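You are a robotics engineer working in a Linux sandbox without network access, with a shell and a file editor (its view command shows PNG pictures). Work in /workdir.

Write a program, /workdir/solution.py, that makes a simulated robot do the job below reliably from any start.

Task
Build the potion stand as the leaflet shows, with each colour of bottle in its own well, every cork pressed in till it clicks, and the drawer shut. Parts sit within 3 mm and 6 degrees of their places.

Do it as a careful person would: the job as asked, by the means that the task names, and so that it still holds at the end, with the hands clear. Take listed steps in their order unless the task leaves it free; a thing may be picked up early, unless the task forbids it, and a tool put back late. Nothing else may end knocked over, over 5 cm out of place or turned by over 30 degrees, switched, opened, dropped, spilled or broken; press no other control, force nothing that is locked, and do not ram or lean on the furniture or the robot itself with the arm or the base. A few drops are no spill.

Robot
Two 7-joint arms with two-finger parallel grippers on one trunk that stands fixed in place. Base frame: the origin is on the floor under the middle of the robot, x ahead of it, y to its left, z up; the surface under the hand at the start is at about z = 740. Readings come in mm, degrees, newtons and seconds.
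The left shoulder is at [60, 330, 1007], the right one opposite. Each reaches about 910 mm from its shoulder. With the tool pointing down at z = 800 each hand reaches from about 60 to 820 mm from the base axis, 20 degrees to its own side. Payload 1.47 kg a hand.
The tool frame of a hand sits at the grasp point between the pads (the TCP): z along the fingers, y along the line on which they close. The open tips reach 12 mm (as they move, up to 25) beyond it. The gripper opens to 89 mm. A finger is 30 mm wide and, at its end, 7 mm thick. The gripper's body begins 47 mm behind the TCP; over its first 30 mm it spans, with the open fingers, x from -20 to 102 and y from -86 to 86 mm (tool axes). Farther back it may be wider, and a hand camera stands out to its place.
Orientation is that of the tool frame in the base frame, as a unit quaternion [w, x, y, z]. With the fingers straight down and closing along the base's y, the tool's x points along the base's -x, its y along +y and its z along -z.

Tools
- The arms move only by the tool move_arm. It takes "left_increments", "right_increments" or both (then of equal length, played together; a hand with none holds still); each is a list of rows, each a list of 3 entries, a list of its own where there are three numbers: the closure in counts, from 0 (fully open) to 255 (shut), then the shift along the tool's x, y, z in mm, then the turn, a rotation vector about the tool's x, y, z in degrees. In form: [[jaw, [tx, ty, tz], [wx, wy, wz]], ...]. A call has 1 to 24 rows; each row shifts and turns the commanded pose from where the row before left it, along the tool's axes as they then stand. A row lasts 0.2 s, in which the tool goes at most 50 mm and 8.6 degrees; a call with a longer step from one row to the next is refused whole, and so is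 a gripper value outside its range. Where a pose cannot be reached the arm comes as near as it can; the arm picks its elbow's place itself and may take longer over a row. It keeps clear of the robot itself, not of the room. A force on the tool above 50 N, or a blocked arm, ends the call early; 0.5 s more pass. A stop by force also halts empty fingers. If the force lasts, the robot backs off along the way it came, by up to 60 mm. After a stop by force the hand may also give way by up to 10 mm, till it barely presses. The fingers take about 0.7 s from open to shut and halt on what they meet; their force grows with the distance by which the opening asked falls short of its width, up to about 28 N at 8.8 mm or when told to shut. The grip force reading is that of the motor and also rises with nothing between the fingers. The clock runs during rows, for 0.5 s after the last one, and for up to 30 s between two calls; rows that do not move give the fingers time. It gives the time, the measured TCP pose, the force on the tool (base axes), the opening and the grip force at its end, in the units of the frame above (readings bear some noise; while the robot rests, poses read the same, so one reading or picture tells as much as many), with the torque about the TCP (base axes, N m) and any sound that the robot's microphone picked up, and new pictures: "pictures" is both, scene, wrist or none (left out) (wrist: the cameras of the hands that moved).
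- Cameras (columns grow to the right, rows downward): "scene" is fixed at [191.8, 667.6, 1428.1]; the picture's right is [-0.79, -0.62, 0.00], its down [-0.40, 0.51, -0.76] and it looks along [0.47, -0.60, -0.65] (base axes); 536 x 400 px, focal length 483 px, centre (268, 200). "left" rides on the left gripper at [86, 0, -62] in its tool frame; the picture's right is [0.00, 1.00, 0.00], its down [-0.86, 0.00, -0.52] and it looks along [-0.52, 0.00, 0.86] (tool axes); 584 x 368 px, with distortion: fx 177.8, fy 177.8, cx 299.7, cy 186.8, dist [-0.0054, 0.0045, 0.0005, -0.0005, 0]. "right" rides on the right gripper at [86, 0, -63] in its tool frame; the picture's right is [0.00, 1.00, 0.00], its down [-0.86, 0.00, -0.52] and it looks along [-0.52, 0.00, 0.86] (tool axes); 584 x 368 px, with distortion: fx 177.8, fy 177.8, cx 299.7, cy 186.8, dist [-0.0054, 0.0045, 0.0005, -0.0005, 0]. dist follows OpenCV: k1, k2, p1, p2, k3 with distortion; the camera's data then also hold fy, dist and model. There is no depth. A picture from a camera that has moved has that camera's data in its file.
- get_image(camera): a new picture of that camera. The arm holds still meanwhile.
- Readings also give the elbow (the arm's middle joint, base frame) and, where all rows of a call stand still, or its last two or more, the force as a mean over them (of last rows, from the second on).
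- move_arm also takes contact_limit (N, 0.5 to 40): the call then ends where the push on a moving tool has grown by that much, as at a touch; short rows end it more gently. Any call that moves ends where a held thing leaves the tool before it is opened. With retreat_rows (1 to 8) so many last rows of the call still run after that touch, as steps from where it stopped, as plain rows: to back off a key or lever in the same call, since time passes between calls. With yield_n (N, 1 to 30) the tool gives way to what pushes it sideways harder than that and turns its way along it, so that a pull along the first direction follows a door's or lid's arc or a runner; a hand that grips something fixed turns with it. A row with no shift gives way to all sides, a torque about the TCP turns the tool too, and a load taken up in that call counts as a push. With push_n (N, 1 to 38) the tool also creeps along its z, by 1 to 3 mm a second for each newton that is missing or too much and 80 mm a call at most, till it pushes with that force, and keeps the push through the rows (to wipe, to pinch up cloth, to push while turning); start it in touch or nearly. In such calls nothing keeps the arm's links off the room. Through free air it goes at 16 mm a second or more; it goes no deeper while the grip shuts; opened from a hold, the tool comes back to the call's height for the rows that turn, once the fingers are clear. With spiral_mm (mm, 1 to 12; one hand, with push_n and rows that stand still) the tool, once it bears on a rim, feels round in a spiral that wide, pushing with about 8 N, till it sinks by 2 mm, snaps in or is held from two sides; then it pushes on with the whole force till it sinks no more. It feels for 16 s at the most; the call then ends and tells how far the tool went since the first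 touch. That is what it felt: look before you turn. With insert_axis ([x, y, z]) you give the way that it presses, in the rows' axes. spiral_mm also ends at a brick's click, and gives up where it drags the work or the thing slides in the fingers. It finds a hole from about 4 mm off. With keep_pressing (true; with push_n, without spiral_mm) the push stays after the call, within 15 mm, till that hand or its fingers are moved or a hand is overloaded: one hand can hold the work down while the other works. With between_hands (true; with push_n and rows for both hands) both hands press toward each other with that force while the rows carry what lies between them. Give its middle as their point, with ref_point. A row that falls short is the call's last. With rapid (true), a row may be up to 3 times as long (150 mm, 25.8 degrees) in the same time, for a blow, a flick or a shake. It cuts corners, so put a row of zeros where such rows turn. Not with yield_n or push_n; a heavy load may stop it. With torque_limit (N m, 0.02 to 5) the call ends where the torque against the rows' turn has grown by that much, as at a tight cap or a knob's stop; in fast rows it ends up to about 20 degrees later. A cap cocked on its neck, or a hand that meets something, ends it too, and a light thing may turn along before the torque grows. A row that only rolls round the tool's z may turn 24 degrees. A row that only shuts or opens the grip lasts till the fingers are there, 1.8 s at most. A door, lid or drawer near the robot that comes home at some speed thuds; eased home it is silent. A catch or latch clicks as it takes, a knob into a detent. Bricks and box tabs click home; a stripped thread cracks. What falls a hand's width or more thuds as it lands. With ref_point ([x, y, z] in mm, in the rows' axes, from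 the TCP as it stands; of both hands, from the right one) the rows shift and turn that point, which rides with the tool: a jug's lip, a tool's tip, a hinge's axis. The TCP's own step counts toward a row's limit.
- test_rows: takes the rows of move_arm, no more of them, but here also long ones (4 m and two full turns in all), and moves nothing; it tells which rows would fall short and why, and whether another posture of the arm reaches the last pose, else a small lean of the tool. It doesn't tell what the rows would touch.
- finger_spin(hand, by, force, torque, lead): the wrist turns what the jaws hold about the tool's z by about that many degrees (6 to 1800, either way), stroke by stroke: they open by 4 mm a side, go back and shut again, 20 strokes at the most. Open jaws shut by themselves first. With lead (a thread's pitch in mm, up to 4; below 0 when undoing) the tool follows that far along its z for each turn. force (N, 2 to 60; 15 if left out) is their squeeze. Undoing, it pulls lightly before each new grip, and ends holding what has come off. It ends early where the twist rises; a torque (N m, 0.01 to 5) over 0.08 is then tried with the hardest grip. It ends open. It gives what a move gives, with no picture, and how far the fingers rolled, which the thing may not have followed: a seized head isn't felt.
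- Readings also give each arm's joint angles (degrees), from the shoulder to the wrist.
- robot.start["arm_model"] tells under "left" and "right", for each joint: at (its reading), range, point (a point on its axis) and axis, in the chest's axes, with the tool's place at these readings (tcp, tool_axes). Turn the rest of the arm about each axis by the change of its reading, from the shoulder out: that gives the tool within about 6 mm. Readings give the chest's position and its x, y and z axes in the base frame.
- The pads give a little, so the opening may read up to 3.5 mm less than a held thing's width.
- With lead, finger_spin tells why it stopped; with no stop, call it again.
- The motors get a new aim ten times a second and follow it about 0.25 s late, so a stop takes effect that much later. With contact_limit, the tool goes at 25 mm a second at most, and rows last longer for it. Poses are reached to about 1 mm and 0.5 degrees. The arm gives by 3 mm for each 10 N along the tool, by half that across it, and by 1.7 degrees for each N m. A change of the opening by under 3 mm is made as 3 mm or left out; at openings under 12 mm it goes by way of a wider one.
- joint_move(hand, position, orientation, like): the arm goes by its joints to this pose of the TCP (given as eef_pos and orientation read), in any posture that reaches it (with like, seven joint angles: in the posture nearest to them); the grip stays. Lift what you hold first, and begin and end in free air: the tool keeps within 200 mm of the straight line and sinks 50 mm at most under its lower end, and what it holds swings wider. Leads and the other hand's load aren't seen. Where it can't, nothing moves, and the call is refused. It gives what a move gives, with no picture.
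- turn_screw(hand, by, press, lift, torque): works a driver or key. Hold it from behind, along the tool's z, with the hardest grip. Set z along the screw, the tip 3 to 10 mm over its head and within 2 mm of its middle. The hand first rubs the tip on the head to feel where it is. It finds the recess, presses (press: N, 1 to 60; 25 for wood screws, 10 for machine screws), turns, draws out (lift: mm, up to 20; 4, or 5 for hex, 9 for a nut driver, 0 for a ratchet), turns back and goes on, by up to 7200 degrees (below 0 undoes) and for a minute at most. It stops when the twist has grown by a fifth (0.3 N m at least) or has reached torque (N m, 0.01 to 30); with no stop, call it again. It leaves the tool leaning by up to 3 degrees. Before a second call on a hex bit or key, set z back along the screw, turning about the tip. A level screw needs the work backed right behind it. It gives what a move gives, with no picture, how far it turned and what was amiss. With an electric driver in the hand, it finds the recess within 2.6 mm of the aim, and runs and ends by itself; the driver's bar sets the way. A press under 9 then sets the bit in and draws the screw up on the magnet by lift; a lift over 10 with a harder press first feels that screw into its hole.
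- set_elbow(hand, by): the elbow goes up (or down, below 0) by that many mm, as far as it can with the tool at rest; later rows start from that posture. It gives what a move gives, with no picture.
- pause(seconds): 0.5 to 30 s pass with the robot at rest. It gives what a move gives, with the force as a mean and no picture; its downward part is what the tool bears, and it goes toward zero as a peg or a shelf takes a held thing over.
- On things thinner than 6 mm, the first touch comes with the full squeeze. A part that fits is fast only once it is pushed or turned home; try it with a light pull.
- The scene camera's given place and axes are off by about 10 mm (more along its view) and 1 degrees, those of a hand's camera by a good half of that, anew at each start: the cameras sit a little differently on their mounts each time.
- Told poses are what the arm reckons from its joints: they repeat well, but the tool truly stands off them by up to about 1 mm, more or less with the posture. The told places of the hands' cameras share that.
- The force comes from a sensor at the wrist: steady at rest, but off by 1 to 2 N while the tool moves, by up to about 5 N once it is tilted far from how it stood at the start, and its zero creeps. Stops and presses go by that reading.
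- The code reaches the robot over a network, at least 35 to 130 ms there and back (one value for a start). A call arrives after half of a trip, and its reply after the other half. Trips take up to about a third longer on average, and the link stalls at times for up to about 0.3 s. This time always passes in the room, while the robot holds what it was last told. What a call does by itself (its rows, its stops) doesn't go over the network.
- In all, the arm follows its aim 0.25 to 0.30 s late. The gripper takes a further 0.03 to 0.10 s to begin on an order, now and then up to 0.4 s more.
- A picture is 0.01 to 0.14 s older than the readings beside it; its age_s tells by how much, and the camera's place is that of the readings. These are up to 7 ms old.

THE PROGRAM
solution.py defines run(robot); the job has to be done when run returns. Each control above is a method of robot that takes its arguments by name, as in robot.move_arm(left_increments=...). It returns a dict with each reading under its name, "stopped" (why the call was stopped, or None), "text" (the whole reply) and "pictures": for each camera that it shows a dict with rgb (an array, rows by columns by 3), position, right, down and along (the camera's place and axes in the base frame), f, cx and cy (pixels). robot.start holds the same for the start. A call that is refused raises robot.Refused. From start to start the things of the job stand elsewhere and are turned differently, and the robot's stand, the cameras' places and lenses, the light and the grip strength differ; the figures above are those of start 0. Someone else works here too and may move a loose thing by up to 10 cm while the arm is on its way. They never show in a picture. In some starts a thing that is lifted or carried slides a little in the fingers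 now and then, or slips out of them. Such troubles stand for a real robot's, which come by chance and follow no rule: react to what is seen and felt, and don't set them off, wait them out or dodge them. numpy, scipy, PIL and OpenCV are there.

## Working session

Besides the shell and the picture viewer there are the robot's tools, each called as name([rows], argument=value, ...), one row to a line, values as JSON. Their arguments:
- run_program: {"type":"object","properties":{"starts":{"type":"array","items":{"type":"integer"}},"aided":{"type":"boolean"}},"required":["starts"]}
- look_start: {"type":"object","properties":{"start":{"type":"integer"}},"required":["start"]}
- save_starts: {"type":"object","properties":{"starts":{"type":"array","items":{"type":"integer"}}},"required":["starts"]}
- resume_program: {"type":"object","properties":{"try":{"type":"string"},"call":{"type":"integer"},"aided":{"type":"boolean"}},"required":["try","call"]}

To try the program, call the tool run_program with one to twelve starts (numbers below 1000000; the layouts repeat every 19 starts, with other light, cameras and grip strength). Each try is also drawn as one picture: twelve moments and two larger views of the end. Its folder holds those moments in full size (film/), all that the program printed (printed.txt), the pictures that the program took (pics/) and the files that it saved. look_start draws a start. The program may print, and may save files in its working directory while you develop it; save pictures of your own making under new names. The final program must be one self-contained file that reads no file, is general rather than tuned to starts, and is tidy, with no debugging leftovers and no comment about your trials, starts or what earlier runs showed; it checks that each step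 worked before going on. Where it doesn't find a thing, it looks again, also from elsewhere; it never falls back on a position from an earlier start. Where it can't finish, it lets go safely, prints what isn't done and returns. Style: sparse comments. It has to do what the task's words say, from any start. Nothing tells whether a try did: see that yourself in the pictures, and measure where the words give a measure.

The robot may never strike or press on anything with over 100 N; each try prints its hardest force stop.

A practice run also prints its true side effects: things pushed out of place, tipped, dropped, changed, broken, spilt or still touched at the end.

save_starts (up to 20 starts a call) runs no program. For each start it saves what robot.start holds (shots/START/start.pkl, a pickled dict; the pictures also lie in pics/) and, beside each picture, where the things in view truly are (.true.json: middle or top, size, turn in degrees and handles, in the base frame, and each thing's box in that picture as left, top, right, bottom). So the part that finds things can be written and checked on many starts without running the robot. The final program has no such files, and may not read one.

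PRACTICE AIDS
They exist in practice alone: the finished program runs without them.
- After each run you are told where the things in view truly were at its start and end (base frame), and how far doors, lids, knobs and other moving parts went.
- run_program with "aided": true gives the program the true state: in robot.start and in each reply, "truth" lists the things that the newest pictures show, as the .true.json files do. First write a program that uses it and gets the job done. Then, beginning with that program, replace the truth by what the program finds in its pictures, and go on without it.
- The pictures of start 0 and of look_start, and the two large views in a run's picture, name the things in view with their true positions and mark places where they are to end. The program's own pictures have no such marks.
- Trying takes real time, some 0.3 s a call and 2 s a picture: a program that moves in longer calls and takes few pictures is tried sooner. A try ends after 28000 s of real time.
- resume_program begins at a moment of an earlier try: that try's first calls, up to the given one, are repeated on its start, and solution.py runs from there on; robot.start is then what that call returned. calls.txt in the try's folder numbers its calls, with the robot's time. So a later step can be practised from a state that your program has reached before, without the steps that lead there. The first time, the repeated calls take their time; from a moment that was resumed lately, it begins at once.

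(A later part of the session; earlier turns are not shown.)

```bash
cd /workdir && cat src/30_view.py src/40_kit.py
```

```text
# ---------------------------------------------------------------- pictures

class Unknown:
    """A small rigid motion to be estimated, with the spread expected of it."""

    def __init__(self, spread):
        self.x, self.spread = np.zeros(6), np.array(spread, float)


class Lens:
    """A camera at a place: what it would show, without a picture."""

    def __init__(self, picture, told, mount, blockers, wobble=(0.6, 0.12)):
        self.told, self.mount, self.blockers = told, mount, blockers
        self.wobble = Unknown(np.repeat(wobble, 3))
        self.focal = np.array([picture["f"], picture.get("fy", picture["f"])])
        self.centre = np.array([picture["cx"], picture["cy"]])
        self.dist = np.array(picture.get("dist", np.zeros(5)), float)
        self.size = np.array(picture["rgb"].shape[1::-1])

    @property
    def pose(self):
        return self.told @ twist(self.mount.x) @ twist(self.wobble.x)

    def pixels(self, C):
        """Pixels of points given in the camera's frame."""
        z = np.maximum(C[..., 2], 1.0)
        x, y = np.clip(C[..., 0] / z, -2.5, 2.5), np.clip(C[..., 1] / z, -2.5, 2.5)
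        k1, k2, p1, p2, k3 = self.dist
        r = x * x + y * y
        g = 1 + r * (k1 + r * (k2 + r * k3))
        bent = [x * g + 2 * p1 * x * y + p2 * (r + 2 * x * x), y * g + p1 * (r + 2 * y * y) + 2 * p2 * x * y]
        return np.stack(bent, -1) * self.focal + self.centre

    def project(self, P):
        return self.pixels(carry(inv(self.pose), P))

    def rays(self, uv):
        """Rays of unit depth through pixels, in the base frame."""
        K = np.array([[self.focal[0], 0, self.centre[0]], [0, self.focal[1], self.centre[1]], [0, 0, 1]])
        xy = cv2.undistortPoints(np.float64(uv).reshape(-1, 1, 2), K, self.dist)[:, 0]
        return np.c_[xy, np.ones(len(xy))] @ self.pose[:3, :3].T

    def shows(self, P, boxes=joined(), border=3):
        T = self.pose
        C = carry(inv(T), P)
        uv = self.pixels(C)
        ok = (C[:, 2] > 20) & (uv > border).all(1) & (uv < self.size - 1 - border).all(1)
        ok[ok] = first_hit(T[:3, 3], P[ok] - T[:3, 3], joined(self.blockers, boxes)) > 1
        return ok

    def outline(self, shape, T, others=joined(), most=None):
        """The edges of a shape that this view shows: points, pixels, normals, brighter side, lengths.

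        A normal is one pixel long, or 0.6 mm where that is more: the shapes are no truer than that."""
        eye = self.pose[:3, 3]
        sight = unit(carry(inv(T), eye) - shape.samples[:, 0])
        first, second = np.einsum("nki,ni->kn", shape.samples[:, 2:], sight) > 0
        pick = np.nonzero((first ^ second) | (first & (shape.styles[:, 0] == 0)))[0]
        if most and len(pick) > most:
            pick = pick[np.linspace(0, len(pick) - 1, most).astype(int)]
        boxes = joined(placed(grown(shape.boxes, -0.5), T), others)
        pick = pick[self.shows(carry(T, shape.samples[pick, 0]), boxes)]
        P, step, n1, n2 = (shape.samples[pick] @ T[:3, :3].T).transpose(1, 0, 2)
        P = P + T[:3, 3]
        across = unit(np.cross(step, P - eye))
        uv, along, aside = self.project(np.array([P, P + step * 0.1, P + across * 0.1]))
        along = (along - uv) * 10
        normal = unit(along[:, ::-1] * (1, -1))
        scale = 10 * ((aside - uv) * normal).sum(1, keepdims=True)
        across, normal = across * np.sign(scale), normal * np.clip(0.6 * np.abs(scale), 1, 4)
        brighter = np.where((first ^ second)[pick], -shape.styles[pick, 1] * np.sign((across * (n1 + n2)).sum(1)),
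                            shape.styles[pick, 2] * np.sign((across * (n1 - n2)).sum(1)))
        return P, uv, normal, brighter, np.minimum(np.linalg.norm(along, axis=1) / 3, 1)


def camera_pose(picture):
    axes = np.array([picture[k] for k in ("right", "down", "along")]).T
    return frame(picture["position"], Rotation.from_matrix(axes).as_matrix())


class View(Lens):
    def __init__(self, picture, mount, blockers, wobble=(0.6, 0.12)):
        super().__init__(picture, camera_pose(picture), mount, blockers, wobble)
        rgb = np.float32(picture["rgb"])
        self.image = cv2.GaussianBlur(rgb, (0, 0), 0.6)
        grain = np.median(np.abs(self.image - cv2.GaussianBlur(rgb, (0, 0), 1.5)))
        self.faint = 1.0 + 2.5 * grain

    def edges(self, uv, normal, brighter, reach):
        """Offsets along the normals to the nearest clear edges, and their strengths from 0 to 1."""
        s = np.arange(-np.ceil(reach) - 1, np.ceil(reach) + 1.1, 0.5)
        line = uv[:, None] + normal[:, None] * s[:, None]
        along = (normal[:, ::-1] * (1, -1))[:, None]
        profile = sum(cv2.remap(self.image, np.float32(line + k * along), None, cv2.INTER_CUBIC,
                                borderMode=cv2.BORDER_REPLICATE) for k in (-0.8, 0, 0.8)) / 3
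        slope = profile[:, 2:] - profile[:, :-2]
        g = np.linalg.norm(slope, axis=2) * (slope.sum(2) * brighter[:, None] >= 0)
        left, middle, right, s = g[:, :-2], g[:, 1:-1], g[:, 2:], s[2:-2]
        peak = (middle >= left) & (middle > right)
        merit = peak * np.sqrt(np.maximum(middle - self.faint, 0)) * np.exp(-(s / reach) ** 2)
        best = np.arange(len(uv)), merit.argmax(1)
        a, b, c = left[best], middle[best], right[best]
        offset = s[best[1]] + np.clip(0.25 * (a - c) / np.minimum(a - 2 * b + c, -1e-6), -0.3, 0.3)
        return offset, (merit[best] > 0) * np.clip((b / self.faint - 1) / 2, 0, 1)

    @cached_property
    def nearness(self):
        """For eight directions, how near each pixel is to an edge of that direction."""
        image = cv2.GaussianBlur(self.image, (0, 0), 0.6)
        gx, gy = (cv2.Sobel(image, cv2.CV_32F, *d, scale=1 / 8) for d in ((1, 0), (0, 1)))
        xx, yy, xy = (gx * gx).sum(2), (gy * gy).sum(2), (gx * gy).sum(2)
        g, angle = np.sqrt(np.hypot(xx - yy, 2 * xy)), np.arctan2(2 * xy, xx - yy) / 2
        v, u = np.float32(np.indices(g.shape))
        ridge = np.all([g >= cv2.remap(g, u + k * np.cos(angle), v + k * np.sin(angle), cv2.INTER_LINEAR)
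                        for k in (-1, 1)], 0)
        g = ridge * np.maximum(g - 0.7 * self.faint, 0)
        g = g / (g + 0.5 * self.faint + 0.02 * image.mean(2))
        maps = np.float32([g * np.clip((np.abs(np.cos(angle - a)) - 0.85) / 0.11, 0, 1)
                           for a in np.arange(8) * np.pi / 8])
        for k in range(4):
            kernel = cv2.getStructuringElement(cv2.MORPH_RECT if k % 2 else cv2.MORPH_CROSS, (3, 3))
            maps = np.maximum(maps, [cv2.dilate(m, kernel) * (4 - k) / (5 - k) for m in maps])
        return cv2.GaussianBlur(np.vstack(maps - 0.4 * maps.mean(0)), (0, 0), 0.6).reshape(maps.shape).astype(np.float16)

    def match(self, P, normal, weight):
        """Edge scores of many placings P[k] of the same outline."""
        u, v = np.clip(np.rint(self.project(P)), 0, self.size - 1).astype(int).transpose(2, 0, 1)
        direction = np.rint(np.arctan2(normal[:, 1], normal[:, 0]) * 8 / np.pi).astype(int) % 8
        return self.nearness[direction, v, u] @ weight


# ---------------------------------------------------------------- fitting shapes to pictures

class Fit(Unknown):
    """A shape near a pose; spread holds in the anchor's frame. Only the listed views count, if any."""

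    def __init__(self, shape, pose, spread, anchor=None, views=None):
        super().__init__(spread)
        self.shape, self.guess, self.views = shape, pose, views
        self.anchor = frame(pose[:3, 3]) if anchor is None else anchor
        self.support = self.seen = 0.0

    @property
    def pose(self):
        return self.anchor @ twist(self.x) @ inv(self.anchor) @ self.guess

    def boxes(self):
        return placed(grown(self.shape.boxes, 0.6), self.pose)

    def scatter(self, views, others=joined(), rounds=5, count=300):
        """Random search for the start of the fit."""
        rng = np.random.default_rng(0)
        width = self.spread.copy()
        for _ in range(rounds):
            X = self.x + rng.normal(size=(count, 6)) * width * (np.arange(count) > 0)[:, None]
            R = self.anchor[:3, :3] @ Rotation.from_rotvec(np.radians(X[:, 3:])).as_matrix()
            score, total = -0.004 * ((X / self.spread) ** 2).sum(1), 1e-9
            matches = np.zeros(count)
            for view in self.views or views:
                P, _, normal, _, weight = view.outline(self.shape, self.pose, others, 250)
                P = carry(inv(self.anchor @ twist(self.x)), P)
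                matches += view.match(P @ R.transpose(0, 2, 1) + carry(self.anchor, X[:, None, :3]), normal, weight)
                total += weight.sum()
            elite = X[np.argsort(-score - matches / total)[:count // 15]]
            self.x, width = elite[0], 0.75 * elite.std(0) + 0.2 * width


class Problem:
    """Fits seen in views. Unknown are the fits, the wobble of views that aren't steady and, if asked, the mounts."""

    def __init__(self, views, fits, others=joined(), mounts=False, steady=False):
        self.views, self.fits, self.others = views, fits, others
        cameras = [v.wobble for v in views if not steady] + [v.mount for v in views if mounts]
        self.unknowns = list(dict.fromkeys(fits + cameras))
        self.columns = {u: slice(6 * i, 6 * i + 6) for i, u in enumerate(self.unknowns)}
        self.prior = np.concatenate([u.spread for u in self.unknowns]) ** -2.0

    def equations(self):
        for view, (i, fit) in product(self.views, enumerate(self.fits)):
            if fit.views and view not in fit.views:
                continue
            around = joined(self.others, *[f.boxes() for f in self.fits if f is not fit])
            P, uv, normal, brighter, length = view.outline(fit.shape, fit.pose, around)
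            if not len(P):
                continue
            pull = (((view.project(P + 0.1 * np.eye(3)[:, None]) - uv) * normal).sum(2) / (normal ** 2).sum(1)).T * 10
            J = np.zeros((len(P), len(self.prior)))
            for unknown, T, sign in ((fit, fit.anchor @ twist(fit.x), 1), (view.wobble, view.pose, -1),
                                     (view.mount, view.pose, -1)):
                if unknown in self.columns:
                    lever = np.radians(np.cross(P - T[:3, 3], pull))
                    J[:, self.columns[unknown]] = sign * np.c_[pull @ T[:3, :3], lever @ T[:3, :3]]
            yield view, (uv, normal, brighter), J, length, np.full(len(P), i)

    def solve(self, reaches=(3, 2, 1.5, 1.2)):
        """Robust least squares on the edges. Each fit learns how much of it was seen, and how well it agrees."""
        for reach in reaches:
            rows = [(*view.edges(*marks, reach), *rest) for view, marks, *rest in self.equations()]
            if not rows:
                return
            offset, strength, J, length, owner = map(np.concatenate, zip(*rows))
            x = np.concatenate([u.x for u in self.unknowns])
            step = np.zeros(len(x))
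            for scale in (1.0, 0.6, 0.4, 0.35):
                weight = 4 * strength * length / (1 + ((offset - J @ step) / (scale * reach)) ** 2) ** 2
                normal = J.T @ (J * weight[:, None]) + np.diag(self.prior)
                step = np.linalg.solve(normal, J.T @ (weight * offset) - self.prior * x)
            for u in self.unknowns:
                u.x = u.x + step[self.columns[u]]
        agree = np.minimum(2 * strength, 1) * np.exp(-((offset - J @ step) / 0.8) ** 2)
        for i, fit in enumerate(self.fits):
            fit.seen = length[owner == i].sum()
            fit.support = (agree * length)[owner == i].sum() / (fit.seen + 2)

    def doubt(self, joints, weights):
        """How uncertain the views leave the first fit's place, at the worst of these (point, other fit) pairs."""
        normal = np.diag(self.prior) + sum(J.T @ (J * length[:, None]) for _, _, J, length, _ in self.equations())
        covariance, worst = np.linalg.inv(normal), 0.0
        for p, other in joints:
            A = np.zeros((3, len(normal)))
            for fit, sign in (self.fits[0], 1), (other, -1):
                R, lever = fit.anchor[:3, :3], p - fit.anchor[:3, 3]
                A[:, self.columns[fit]] = sign * np.c_[R, np.radians(np.cross(R.T, lever)).T]
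            worst = max(worst, np.diag(A @ covariance @ A.T) @ weights)
        return np.sqrt(worst)


# ---------------------------------------------------------------- the kit and the gripper, in mm
# Each part's frame is upright as in the finished stand: x to the back, y to the left.

XZ = frame(R=[[1, 0, 0], [0, 0, -1], [0, 1, 0]])
YZ = frame(R=[[0, 0, 1], [1, 0, 0], [0, 1, 0]])
HOLE = (0, 1, 1)
MAT_THICKNESS = 6.0
MAT_SPAN = (-200, 320), (-360, 360)
BASE_THICKNESS = 13.6


def span(middle, half):
    return middle - half, middle + half


def make_board():
    """The mat with the leaflet and the holders; the origin is on the mat, under the base's place."""
    leaflet = shift(122.2, 0, 5.3) @ spin("y", 30)
    s = Shape(box((0, 4), span(0, 210), (-3, 296), leaflet), box((122, 300), span(0, 210), (0, 4)))
    s.rim(rectangle((-198.6, 318.5), span(0, 358.7)), 0)
    s.rim(rectangle(span(0, 210), (0, 294))[::-1], 0, -1, T=leaflet @ YZ)
    for y in (-135, 135):
        s.prism(rectangle(span(30, 56.2), span(y, 9.2)), (0, 19.5))
        s.boxes = joined(s.boxes, box(span(30, 56.2), span(y, 9.2), (0, 19.5)))
    for x, y in ((-145, 80), (-145, 140), (-152, 245), (-145, 300), (-90, 290)):
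        s.rim(rectangle(span(x, 11), span(y, 11)), 6, 1, HOLE)
        s.rim(rectangle(span(x, 5), span(y, 5))[::-1], 6, 1, HOLE)
        walls = [box((5, 11), span(0, 11), (0, 6), shift(x, y) @ spin("z", a)) for a in range(0, 360, 90)]
        s.boxes = joined(s.boxes, *walls)
    for k in (-1, 1):
        rails = [box(span(x, 25), span(45 * k - 260, 5), (0, 13)) for x in (-145, -70)]
        s.boxes = joined(s.boxes, *rails, box(span(80, 8), span(36 * k - 255, 7), (0, 10)))
    return s


def make_base():
    s = Shape(box(span(0, 60), span(0, 85), (-BASE_THICKNESS, 0)), box((-3.5, 1), span(0, 50), (0, 8)))
    s.prism(rectangle(span(0, 60), span(0, 85)), (-13.3, 0), (0, -1, 0))
    for y, x in product((-62, 62), (span(-30, 7.35), span(32, 13.3))):
        s.rim(rectangle(x, span(y, 3.3))[::-1], 0, 1, HOLE)
    return s


def make_side():
    blocks = [((-50, 50), (0, 34)), ((-37, -23), (-7.5, 5)), ((19, 45), (-7.5, 5)), ((-35, -21), (0, 46)),
              ((-6, 50), (0, 74)), ((7, 21), (0, 86)), ((35, 50), (0, 148)), ((35, 41), (0, 160)),
              ((44, 50), (0, 160))]
    s = Shape(*[box(x, (-3, 3), z) for x, z in blocks])
    s.prism([(-49.8, 0), (-36.9, 0), (-36.9, -7.5), (-23.1, -7.5), (-23.1, 0), (19, 0), (19, -7.5), (45, -7.5),
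             (45, 0), (49.8, 0), (49.8, 159.9), (44.4, 159.9), (44.4, 147.8), (40.6, 147.8), (40.6, 159.9),
             (35.2, 159.9), (35.2, 73.8), (20.8, 73.8), (20.8, 85.8), (7.2, 85.8), (7.2, 73.8), (-5.7, 73.8),
             (-5.7, 33.7), (-21.2, 33.7), (-21.2, 45.8), (-34.8, 45.8), (-34.8, 33.7), (-49.8, 33.7)],
            (-2.85, 2.85), T=XZ)
    return s


def make_shelf(wells):
    s = Shape(box(span(0, 19), span(0, 75), (0, 10)))
    s.prism(rectangle(span(0, 19.1), span(0, 75)), (0.6, 10), (0, 0, 1))
    for y in (-62, 62):
        s.rim(rectangle(span(0, 7.2), span(y, 3.15))[::-1], 10, 1, HOLE)
    for y in wells:
        s.rim(circle(0, y, 12.42)[::-1], 10, 1, HOLE)
    return s


def make_sign():
    blocks = [((-75, 75), (10, 26)), ((-58, 58), (0, 26)), ((-75, -66), (0, 26)), ((66, 75), (0, 26)),
              ((-34, 34), (0, 34.5)), ((-14, 14), (0, 39.5))]
    s = Shape(*[box((-1.5, 1.5), y, z) for y, z in blocks])
    notches = [p for y in (-62, 62) for p in ((y - 3.4, 0), (y - 3.4, 9.9), (y + 3.4, 9.9), (y + 3.4, 0))]
    arch = [(y, np.sqrt(108 ** 2 - y * y) - 67.8) for y in np.linspace(53.6, -53.6, 13)]
    s.prism([(-74.9, 0), *notches, (74.9, 0), (74.9, 26), *arch, (-74.9, 26)], (-1.5, 1.5), T=YZ)
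    return s


def make_drawer():
    x, y, z, knob = span(0, 23), span(0, 58.3), (0, 32), shift(-23, 0, 16.2) @ spin("y", -90)
    walls = [b for k in (-1, 1) for b in (box(span(21 * k, 2), y, z), box(x, span(56.3 * k, 2), z))]
    s = Shape(box(x, y, (0, 3)), *walls, drum(5.7, (5.6, 13.7), knob))
    s.prism(rectangle(span(0, 22.9), span(0, 58.15)), (0, 31.7))
    s.rim(rectangle(span(0, 22.9), span(0, 58.15)), 4.2, 0)
    s.rim(rectangle(span(0, 19.05), span(0, 54.3))[::-1], 31.7, 1, (0, 0, 1))
    s.lathe([(0, 5.6), (6.15, 5.6), (6.15, 13.7), (0, 13.7)], T=knob, n=16)
    return s


def make_bottle():
    s = Shape(drum(11.2, (0, 28)), drum(9.3, (0, 32)), drum(7.1, (0, 45.5)))
    s.lathe([(0, 0.6), (11.6, 0.6), (11.6, 26.9), (10.85, 30.1), (7.6, 34.7), (7.6, 45.5), (4.75, 45.5),
             (4.75, 45.4)], [(11.6, 16.2), (11.6, 21.7)])
    return s


def make_cork():
    s = Shape(drum(7.0, (0, 12.6)), drum(4.4, (-8.2, 1)))
    s.lathe([(0, -8.2), (3.5, -8.2), (4.6, -6.7), (4.6, 0), (7.3, 0), (7.3, 12.5), (0, 12.5)])
    return s


BOARD, BASE, SIDE, SIGN = make_board(), make_base(), make_side(), make_sign()
DRAWER, BOTTLE, CORK = make_drawer(), make_bottle(), make_cork()
LOWER_SHELF, UPPER_SHELF = make_shelf((-36, 0, 36)), make_shelf((-20, 20))
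ROUND = (BOTTLE, CORK)


def tip_reach(opening):
    return np.sqrt(55 ** 2 - (opening / 2 - 9) ** 2) - 30.04


def finger_edges(opening):
    s = Shape()
    for k in (-1, 1):
        T = shift(0, k * opening / 2, tip_reach(opening)) @ np.diag([1.0, k, 1, 1])
        dark = (1, -1, 0)
        s.edge((15.15, 2.5, -2.03), (15.15, 5, -2.03), (1, 0, 0), (0, 0, 1), dark, T, 0.6)
        if opening > 30:
            s.edge((-15.3, 0.23, -38), (-15.3, 0.23, -5), (0, -1, 0), (-1, 0, 0), dark, T)
            s.edge((-10, 0.18, -1.07), (10, 0.18, -1.07), (0, -1, 0), (0, 0, 1), dark, T)
        else:
            s.edge((7.94, 9, -11.9), (7.94, 11.5, -11.9), (1, 0, 0), (0, 0, 1), dark, T, 0.6)
        if opening < 60:
            s.edge((17.75, 6.02, -12), (17.75, 6.02, -4), (1, 0, 0), (0, 1, 0), dark, T, 2)
            s.edge((10.66, 12.5, -36), (10.66, 12.5, -18), (1, 0, 0), (0, 1, 0), dark, T, 2)
    return s


def finger_boxes(opening, narrowest=None):
    """The fingers and their links, swept from one opening to a narrower one."""
    narrowest = opening if narrowest is None else narrowest
    a, b = narrowest / 2, opening / 2
    near, far = sorted((tip_reach(opening), tip_reach(narrowest)))
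    return joined(*[box(span(0, x), (k * inner, k * outer), (near - back, far - front)) for k in (-1, 1)
                    for x, inner, outer, back, front in ((15.3, a, b + 7, 45, 0), (11, a, b + 13, 45, 12),
                                                         (19, a, b + 27, 65, 38), (19, a, min(b + 52, 86), 100, 56))])


PALM = joined(box(span(0, 29), span(0, 52), (-95, -42)), box(span(0, 38), span(0, 46), (-185, -95)))
WRIST = joined(PALM, box(span(0, 40), span(0, 40), (-290, -185)), box((-58, -30), span(0, 16), (-117, -78)),
               box((70, 111), span(0, 17), (-97, -55)), box((35, 85), span(0, 12), (-122, -85)))
```

```bash
cd /workdir && cat src/50_hand.py src/60_world.py
```

```text
# ---------------------------------------------------------------- the hands

class Trouble(Exception):
    """A step didn't work; it may be tried again."""


class Dropped(Trouble):
    pass


class Hand:
    def __init__(self, robot, side):
        self.robot, self.side, self.chain = robot, side, Chain(robot.start, side)
        self.mount = Unknown([7, 7, 7, 0.7, 0.7, 0.7])
        self.jaw, self.load, self.grip, self.width, self.seats = 0, None, None, 0.0, True
        self.white, self.failures, self.clicks = None, [], 0
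        self.read(robot.start)
        self.aimed, self.picture = self.pose, robot.start["pictures"][side]
        self.camera = inv(self.pose) @ camera_pose(self.picture)

    def read(self, reply):
        w, x, y, z = reply[self.side + "_orientation"]
        self.pose = frame(reply[self.side + "_eef_pos"], Rotation.from_quat([x, y, z, w]).as_matrix())
        self.q = np.array(reply[self.side + "_joint angles"], float)
        self.force = np.array(reply[self.side + "_wrist_force"], float)
        self.opening = reply[self.side + "_opening"]
        self.stopped = reply["stopped"]
        self.clicks += any(line.startswith("heard") and ("snap" in line or "click" in line)
                           for line in reply["text"].splitlines())
        self.text = reply["text"]  # DEV
        if self.load:
            if self.opening < max(self.width - 4.5, 0.3 * self.width):
                thing = self.let_go()
                thing.lost = True
                raise Dropped(f"the {thing.name} slipped out of the {self.side} hand")
            self.load.pose = self.pose @ self.grip

    def call(self, tool, **arguments):
        try:
            self.read(getattr(self.robot, tool)(**arguments))
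        except self.robot.Refused as refusal:
            raise Trouble(f"{tool} was refused: {refusal}") from None

    def take(self, thing, seats):
        self.load, self.grip, self.width, self.seats = thing, inv(self.pose) @ thing.pose, self.opening, seats

    def let_go(self):
        thing, self.load = self.load, None
        return thing

    def rows(self, steps, **options):
        rows = [[self.jaw, s[:3].tolist(), s[3:].tolist()] for s in steps]
        self.call("move_arm", **{self.side + "_increments": rows}, **options)

    def line(self, goal, pace=30.0, **options):
        """Straight to a pose; False if something stopped the hand."""
        start = self.aimed
        distance, angle = gap(start, goal)
        n = int(max(distance / pace, angle / 7)) + 1
        poses = [blend(start, goal, i / n) for i in range(n + 1)]
        steps = [untwist(inv(a) @ b) for a, b in zip(poses, poses[1:])]
        for i in range(0, n, 24):
            self.aimed = poses[min(n, i + 24)]
            self.rows(steps[i:i + 24], **options)
            if self.stopped:
                way = goal[:3, 3] - start[:3, 3]
                self.aimed = blend(start, goal, (self.pose[:3, 3] - start[:3, 3]) @ way / (way @ way + 1e-9))
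                break
        self.aimed = blend(self.aimed, self.pose, 1 if max(gap(self.aimed, self.pose)) > 4 else 0.2)
        return not self.stopped

    def go(self, goal, pace=30.0, **options):
        if not self.line(goal, pace, **options) or max(gap(self.pose, goal)) > 5:
            raise Trouble(f"the {self.side} hand didn't get to its place ({self.stopped or 'out of reach'})")

    def swing(self, goal, q, halvings=2):
        """By the joints; where the arm finds no way, by halves, and the shortest of them straight."""
        x, y, z, w = Rotation.from_matrix(goal[:3, :3]).as_quat().tolist()
        try:
            self.read(self.robot.joint_move(hand=self.side, position=goal[:3, 3].tolist(), orientation=[w, x, y, z],
                                            like=q.tolist()))
        except self.robot.Refused:
            log("REFUSED", self.side, halvings, self.q, q)
            if halvings and np.abs(q - self.q).max() > 12:
                middle = (self.q + q) / 2
                self.swing(self.chain.forward(middle)[0][0], middle, halvings - 1)
                self.swing(goal, q, halvings - 1)
            else:
                self.go(goal)
            return
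        self.aimed = self.pose if self.stopped else goal
        if self.stopped:
            raise Trouble(f"the {self.side} arm was stopped on its way ({self.stopped})")

    def press(self, way, most):
        """Pushes ever harder along a way, giving to the sides, till a step after a click; then draws back."""
        R, sunk, idle, clicks = self.aimed[:3, :3], np.zeros(3), self.force, self.clicks
        push, aside = 0.0, np.zeros(3)
        for _ in range(20):
            clicked, step = self.clicks > clicks, way * np.clip((most - push) / 2, 0.6, 3.5) + np.clip(0.2 * aside, -1, 1)
            self.rows([np.r_[step @ R, 0, 0, 0]])
            push, sunk = (idle - self.force) @ way, sunk + step
            aside = self.force - idle + push * way
            log("press", self.pose[:3, 3] - self.aimed[:3, 3], self.force, self.clicks - clicks)
            if clicked or self.stopped or push > most - 0.5:
                break
        if not self.stopped:
            self.rows([np.r_[-sunk @ R / 8, 0, 0, 0]] * 8)
        self.aimed = self.pose

    def pinches(self, boxes):
        """Whether both pads bear on these solids."""
        pad = patch(span(0, 14), (tip_reach(self.width) - 40, tip_reach(self.width) - 1), 2)[:, (0, 2, 1)]
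        inward = np.array([0, max(0.0, self.width / 2 - 1.8), 0])
        return all(point_gaps(carry(self.pose, pad + k * inward), boxes).min() < 0 for k in (-1, 1))

    def open(self, opening):
        jaw = int(np.clip(round((88.9 - opening) / 0.3505), 0, 255)) if opening else 255
        if jaw != self.jaw:
            self.jaw = jaw
            self.rows([np.zeros(6)])

    def boxes(self, opening=None, narrowest=None):
        return joined(finger_boxes(self.opening if opening is None else opening, narrowest), grown(WRIST, 3))

    def loaded(self):
        return joined(self.boxes(), *([placed(self.load.shape.boxes, self.grip)] if self.load else []))

    def links(self, q):
        """Centres and radii of balls that cover the arm, for rows of joint angles."""
        _, P, axes = self.chain.forward(q)
        balls = [(P[:, 0] + (P[:, 2] - P[:, 0]) * t, 75) for t in (0.4, 0.7, 1)]
        balls += [(P[:, 3] + (P[:, 4] - P[:, 3]) * t, 85 - 25 * t) for t in np.linspace(0, 1, 6)]
        balls += [(P[:, 4] + axes[:, 5] * k, 55) for k in (-45, 45)]
        return np.stack([c for c, _ in balls], 1), np.array([r for _, r in balls])

    def solid(self, q=None):
        """The whole arm as boxes in the base frame."""
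        centres, radii = self.links(self.q if q is None else q)
        balls = [box(*[span(v, 0.8 * r) for v in c]) for c, r in zip(centres[0], radii)]
        return joined(placed(self.boxes(), self.pose if q is None else self.chain.forward(q)[0][0]), *balls)

    def own_blockers(self, pose):
        return placed(joined(grown(finger_boxes(self.opening), 1.2), PALM), pose)


# ---------------------------------------------------------------- the work place, and moving about in it

UP = np.array([0.0, 0.0, 1.0])
LIFTS = ((0, 0, 0), (0, 0, 50), (0, 0, 110), (-70, 0, 60), (-40, 0, 180), (-110, 0, 250))


def moved(T, by):
    return frame(by) @ T


def patch(x, y, step, z=0.0):
    """A level grid of points."""
    lines = [np.linspace(a, b, int((b - a) / step) + 1) for a, b in (x, y)]
    return np.stack(np.meshgrid(*lines, [z], indexing="ij"), -1).reshape(-1, 3)


class Thing:
    """A part; its seat is its pose in the finished stand, where it mates with its hosts over some depth."""

    def __init__(self, name, shape, tint=None, seat=np.eye(4), hosts=(), depth=0.0):
        self.name, self.shape, self.tint = name, shape, tint
        self.seat, self.hosts, self.depth = seat, hosts, depth
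        self.pose, self.lost, self.placed, self.done, self.tries = None, True, False, False, 0

    def boxes(self):
        return placed(self.shape.boxes, self.pose)


class World:
    def __init__(self, robot):
        self.robot = robot
        self.left, self.right = self.hands = Hand(robot, "left"), Hand(robot, "right")
        self.board = Thing("board", BOARD)
        self.things = [self.board]

    def other(self, hand):
        return self.right if hand is self.left else self.left

    def height(self, p):
        """The height of the mat or the table under a point."""
        x, y, _ = carry(inv(self.board.pose), p)
        (x0, x1), (y0, y1) = MAT_SPAN
        return self.board.pose[2, 3] - (0 if x0 < x < x1 and y0 < y < y1 else MAT_THICKNESS)

    def headroom(self):
        """How high something may stand that isn't known of."""
        return max([32] + [np.ptp(corners(t.shape.boxes)[:, 2]) for t in self.things if t.lost and t.pose is not None])

    def solids(self, ignore=()):
        return joined(*[t.boxes() for t in self.things if not t.lost and t not in ignore])

    def obstacles(self, ignore=()):
        ground = joined(box(*MAT_SPAN, (-50, 0)), box(span(0, 1500), span(0, 1500), (-300, -MAT_THICKNESS)))
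        feet = [box(span(x, 72), span(y, 72), (z - 300, z + 70)) for x, y, z in (h.chain.points[0] for h in self.hands)]
        return joined(self.solids(ignore), placed(ground, self.board.pose), *feet)

    @staticmethod
    def clearance(hand, q, boxes, obstacles, poses=None):
        """The least gap between obstacles and an arm that carries these boxes through rows of joint angles."""
        poses = hand.chain.forward(q)[0] if poses is None else poses
        centres, radii = hand.links(q)
        arm = (point_gaps(centres[:, 4:].reshape(-1, 3), obstacles).min(1).reshape(len(centres), -1) - radii[4:]).min()
        return min(arm - 8, box_gap(joined(*[placed(boxes, T) for T in poses]), obstacles))

    @staticmethod
    def straight(hand, q, start, goal, boxes, obstacles, margin):
        """The joint angles at the end of a straight move, or None if it is blocked or out of reach."""
        distance, angle = gap(start, goal)
        poses = np.array([blend(start, goal, t) for t in np.linspace(0, 1, int(max(distance / 12, angle / 5)) + 2)])
        Q, ok = hand.chain.solve(poses, np.tile(q, (len(poses), 1)), margin=4)
        smooth = ok.all() and np.abs(np.diff(Q, axis=0)).max() < 14 and hand.chain.strain(Q).max() < 6
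        return Q[-1] if smooth and World.clearance(hand, Q, boxes, obstacles, poses) >= margin else None

    @staticmethod
    def swings(hand, q0, q1):
        """A move by the joints, cut into short legs: on a long one the arm picks its own way."""
        Q = np.linspace(q0, q1, int(np.abs(q1 - q0).max() / 50) + 2)[1:]
        return list(zip(hand.chain.forward(Q)[0], Q))

    def roam(self, hand, ends, boxes, obstacles):
        """Joint angles from one end to the other, through two random trees; None if these don't meet."""
        rng = np.random.default_rng(0)
        rooms = np.array([self.clearance(hand, q, boxes, obstacles) - 1 for q in ends])

        def reach(a, b):
            for Q in np.linspace(a, b, 3 * int(np.abs(b - a).max() / 7 + 1) + 1)[1:].reshape(-1, 3, 7):
                wanted = min(18, (rooms + 0.5 * np.abs(Q[:, None] - ends).max(2).min(0)).min())
                if self.clearance(hand, Q, boxes, obstacles) < wanted:
                    break
                a = Q[-1]
            return a

        trees = [[[q]] for q in ends]
        for k in range(300):
            target = ends[0] + rng.random() * (ends[1] - ends[0]) + rng.normal(size=7) * (30, 25, 12, 20, 35, 35, 40)
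            target = np.clip(target, hand.chain.low + 12, hand.chain.high - 12)
            for tree in trees[::1 if k % 2 else -1]:
                branch = min(tree, key=lambda b: np.linalg.norm(b[-1] - target))
                target = reach(branch[-1], target)
                tree.append(branch + [target])
            rest, path = trees[0][-1] + trees[1][-1][::-1], [ends[0]]
            if np.allclose(trees[0][-1][-1], trees[1][-1][-1]):
                while len(rest) > 1:
                    rest = rest[next((i for i in range(len(rest) - 1, 1, -1) if np.allclose(reach(rest[0], rest[i]), rest[i])), 1):]
                    path.append(rest[0])
                return path
        return None

    def route(self, hand, goal, q, roaming=True):
        """Legs to a pose, or None; straight ones have no joint angles."""
        boxes = hand.loaded()
        obstacles = joined(self.obstacles([hand.load]), grown(self.other(hand).solid(), 4))
        ends = [(hand.pose, hand.q), (goal, q)]
        margins = [min(4, self.clearance(hand, at, boxes, obstacles, [T]) - 0.5) for T, at in ends]
        if margins[1] < -4:
            return None
        if gap(hand.pose, goal)[0] < 150 and np.abs(q - hand.q).max() < 30:
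            if self.straight(hand, hand.q, hand.pose, goal, boxes, obstacles, min(margins)) is not None:
                return [(goal, None)]

        @cache
        def raised(end, lift):
            T, at = ends[end]
            return self.straight(hand, at, T, moved(T, lift), boxes, obstacles, margins[end]) if any(lift) else at

        def legs(a, path, b):
            middle = [leg for p, r in zip(path, path[1:]) for leg in self.swings(hand, p, r)][:-1]
            return [(moved(hand.pose, a), None)] * any(a) + middle + [(moved(goal, b), path[-1])] + [(goal, None)] * any(b)

        wary = joined(obstacles, box(span(0, 900), span(0, 900), (-50, self.headroom()), self.board.pose))
        for a, b in sorted(product(LIFTS, LIFTS), key=lambda p: np.abs(p).sum()):
            p, r = raised(0, a), raised(1, b)
            if p is not None and r is not None:
                if self.clearance(hand, np.linspace(p, r, int(np.abs(r - p).max() / 3) + 2), boxes, wary) >= 18:
                    return legs(a, [p, r], b)
        a, b = (LIFTS[raised(end, LIFTS[1]) is not None] for end in (0, 1))
        stops = np.array([raised(0, a), raised(1, b)])
        path = roaming and self.roam(hand, stops, boxes, wary if self.clearance(hand, stops, boxes, wary) > 4 else obstacles)
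        log("roam", hand.side, roaming, path and len(path))
        return legs(a, path, b) if path else None

    def travel(self, hand, goal, q, may_park=True):
        legs = self.route(hand, goal, q, not may_park)
        for movers in ([self.other(hand)], [hand, self.other(hand)]) if may_park else ():
            if legs is None:
                self.park(*movers)
                legs = self.route(hand, goal, q)
        if legs is None:
            raise Trouble(f"no clear way for the {hand.side} hand")
        for pose, at in legs:
            hand.go(pose) if at is None else hand.swing(pose, at)
        if at is not None:
            hand.call("pause", seconds=0.5)

    def make_room(self, hand, q):
        """Parks the other arm if it is near this one at any of these rows of joint angles."""
        other = self.other(hand)
        if self.clearance(hand, np.array(q), hand.loaded(), other.solid()) < 12:
            self.park(other)

    def park(self, *hands):
        """Takes hands to their own sides, out of each other's way, if there is a way."""
        for hand in hands:
            x, y, z = hand.chain.points[0]
            place = shift(x + 170, y * 1.7, z + 80)
            options = [(place @ aim(a), q) for a in range(0, 360, 45) for q in hand.chain.postures(place @ aim(a))[:1]]
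            if gap(hand.pose, place)[0] > 10:
                pose, q = min(options, key=lambda o: hand.chain.strain(o[1]) + np.abs(o[1] - hand.q).max() / 200)
                with suppress(Trouble):
                    self.travel(hand, pose, q, may_park=False)

    def lens(self, hand, pose, other_q=None):
        blockers = joined(hand.own_blockers(pose), self.other(hand).solid(other_q))
        return Lens(hand.picture, pose @ hand.camera, hand.mount, blockers)

    def look(self, hand):
        picture = self.robot.get_image(camera=hand.side)["pictures"][hand.side]
        view = View(picture, hand.mount, joined(hand.own_blockers(hand.pose), grown(self.other(hand).solid(), 1)))
        P = carry(self.board.pose, patch((-190, 110), span(0, 350), 20))
        u, v = np.rint(view.project(P[view.shows(P + UP, self.solids())])).astype(int).T
        if hand.white is None or len(u) > 150:
            hand.white = np.median(view.image[v, u] if len(u) > 20 else view.image.reshape(-1, 3), 0)
        view.white = hand.white
        return view

    def reachable(self, hand, pose, margin=20.0, obstacles=None):
        """Joint angles for an empty hand at a pose, clear of everything; else None."""
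        obstacles = self.obstacles() if obstacles is None else obstacles
        if box_gap(placed(hand.boxes(), pose), obstacles) >= margin:
            for q in hand.chain.postures(pose)[:3]:
                if hand.chain.strain(q) < 4 and self.clearance(hand, q, hand.boxes(), obstacles) >= margin:
                    return q
        return None

    @staticmethod
    def viewpoints(hand, point, obstacles, margin):
        """Poses within reach from which a hand's camera has a point in the free part of its picture."""
        poses = [frame(point) @ aim(heading, slope) @ spin("z", roll) @ shift(z=-distance) @ spin("y", aside)
                 @ frame(-hand.camera[:3, 3]) for heading, slope, roll, distance, aside in
                 product(range(0, 360, 24), (35, 55, 72), (0, 90, 180, 270), (140, 185, 250), (0, 22))]
        return [T for T in poses if 280 < np.linalg.norm(carry(T, (0, 0, -279)) - hand.chain.points[0]) < 690
                and T[2, 2] < -0.2 and box_gap(placed(hand.boxes(), T), obstacles, margin) >= margin]

    def survey(self, points, times=2.0):
        """Yields views from above till each of these points on the table has been seen well enough."""
        low, high = points.min(0), points.max(0)
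        places = patch((low[0] - 40, high[0]), (low[1], high[1]), 75, self.board.pose[2, 3])
        options, lowest = [], max(150, self.headroom() + 48)
        for hand, p, height, swung in product(self.hands, places, (lowest, lowest + 65), (-60, 0, 60)):
            x, y, _ = p - hand.chain.points[0]
            pose = frame(p + height * UP) @ aim(np.degrees(np.arctan2(y, x)) + swung, -8)
            across = -p[1] * np.sign(hand.chain.points[0, 1])
            if 280 < np.hypot(x, y) < 720 and across < 110 and box_gap(placed(hand.boxes(), pose), self.solids()) > 20:
                lens = Lens(hand.picture, pose @ hand.camera, hand.mount, hand.own_blockers(pose))
                eye = lens.pose[:3, 3]
                near = np.clip((400 - np.linalg.norm(points - eye, axis=1)) / 160, 0, 1)
                near[near > 0] *= lens.shows(points[near > 0] + 8 * UP, self.solids(), 12)
                options.append((hand, pose, eye, near))
        need, hand = np.full(len(points), times), None

        def gain(option):
            return np.minimum(option[3], need).mean() * (1 if option[0] is hand else 0.6)

        while options and need.mean() > 0.03 * times:
            options.sort(key=gain)
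            if gain(options[-1]) < 0.012:
                break
            mover, pose, eye, near = options.pop()
            q = self.reachable(mover, pose)
            if q is not None:
                if hand not in (None, mover):
                    self.park(hand)
                hand = mover
                with suppress(Trouble):
                    self.travel(hand, pose, q)
                    need = np.maximum(need - near, 0)
                    options = [o for o in options if np.linalg.norm(o[2] - eye) > 70]
                    yield self.look(hand)
```

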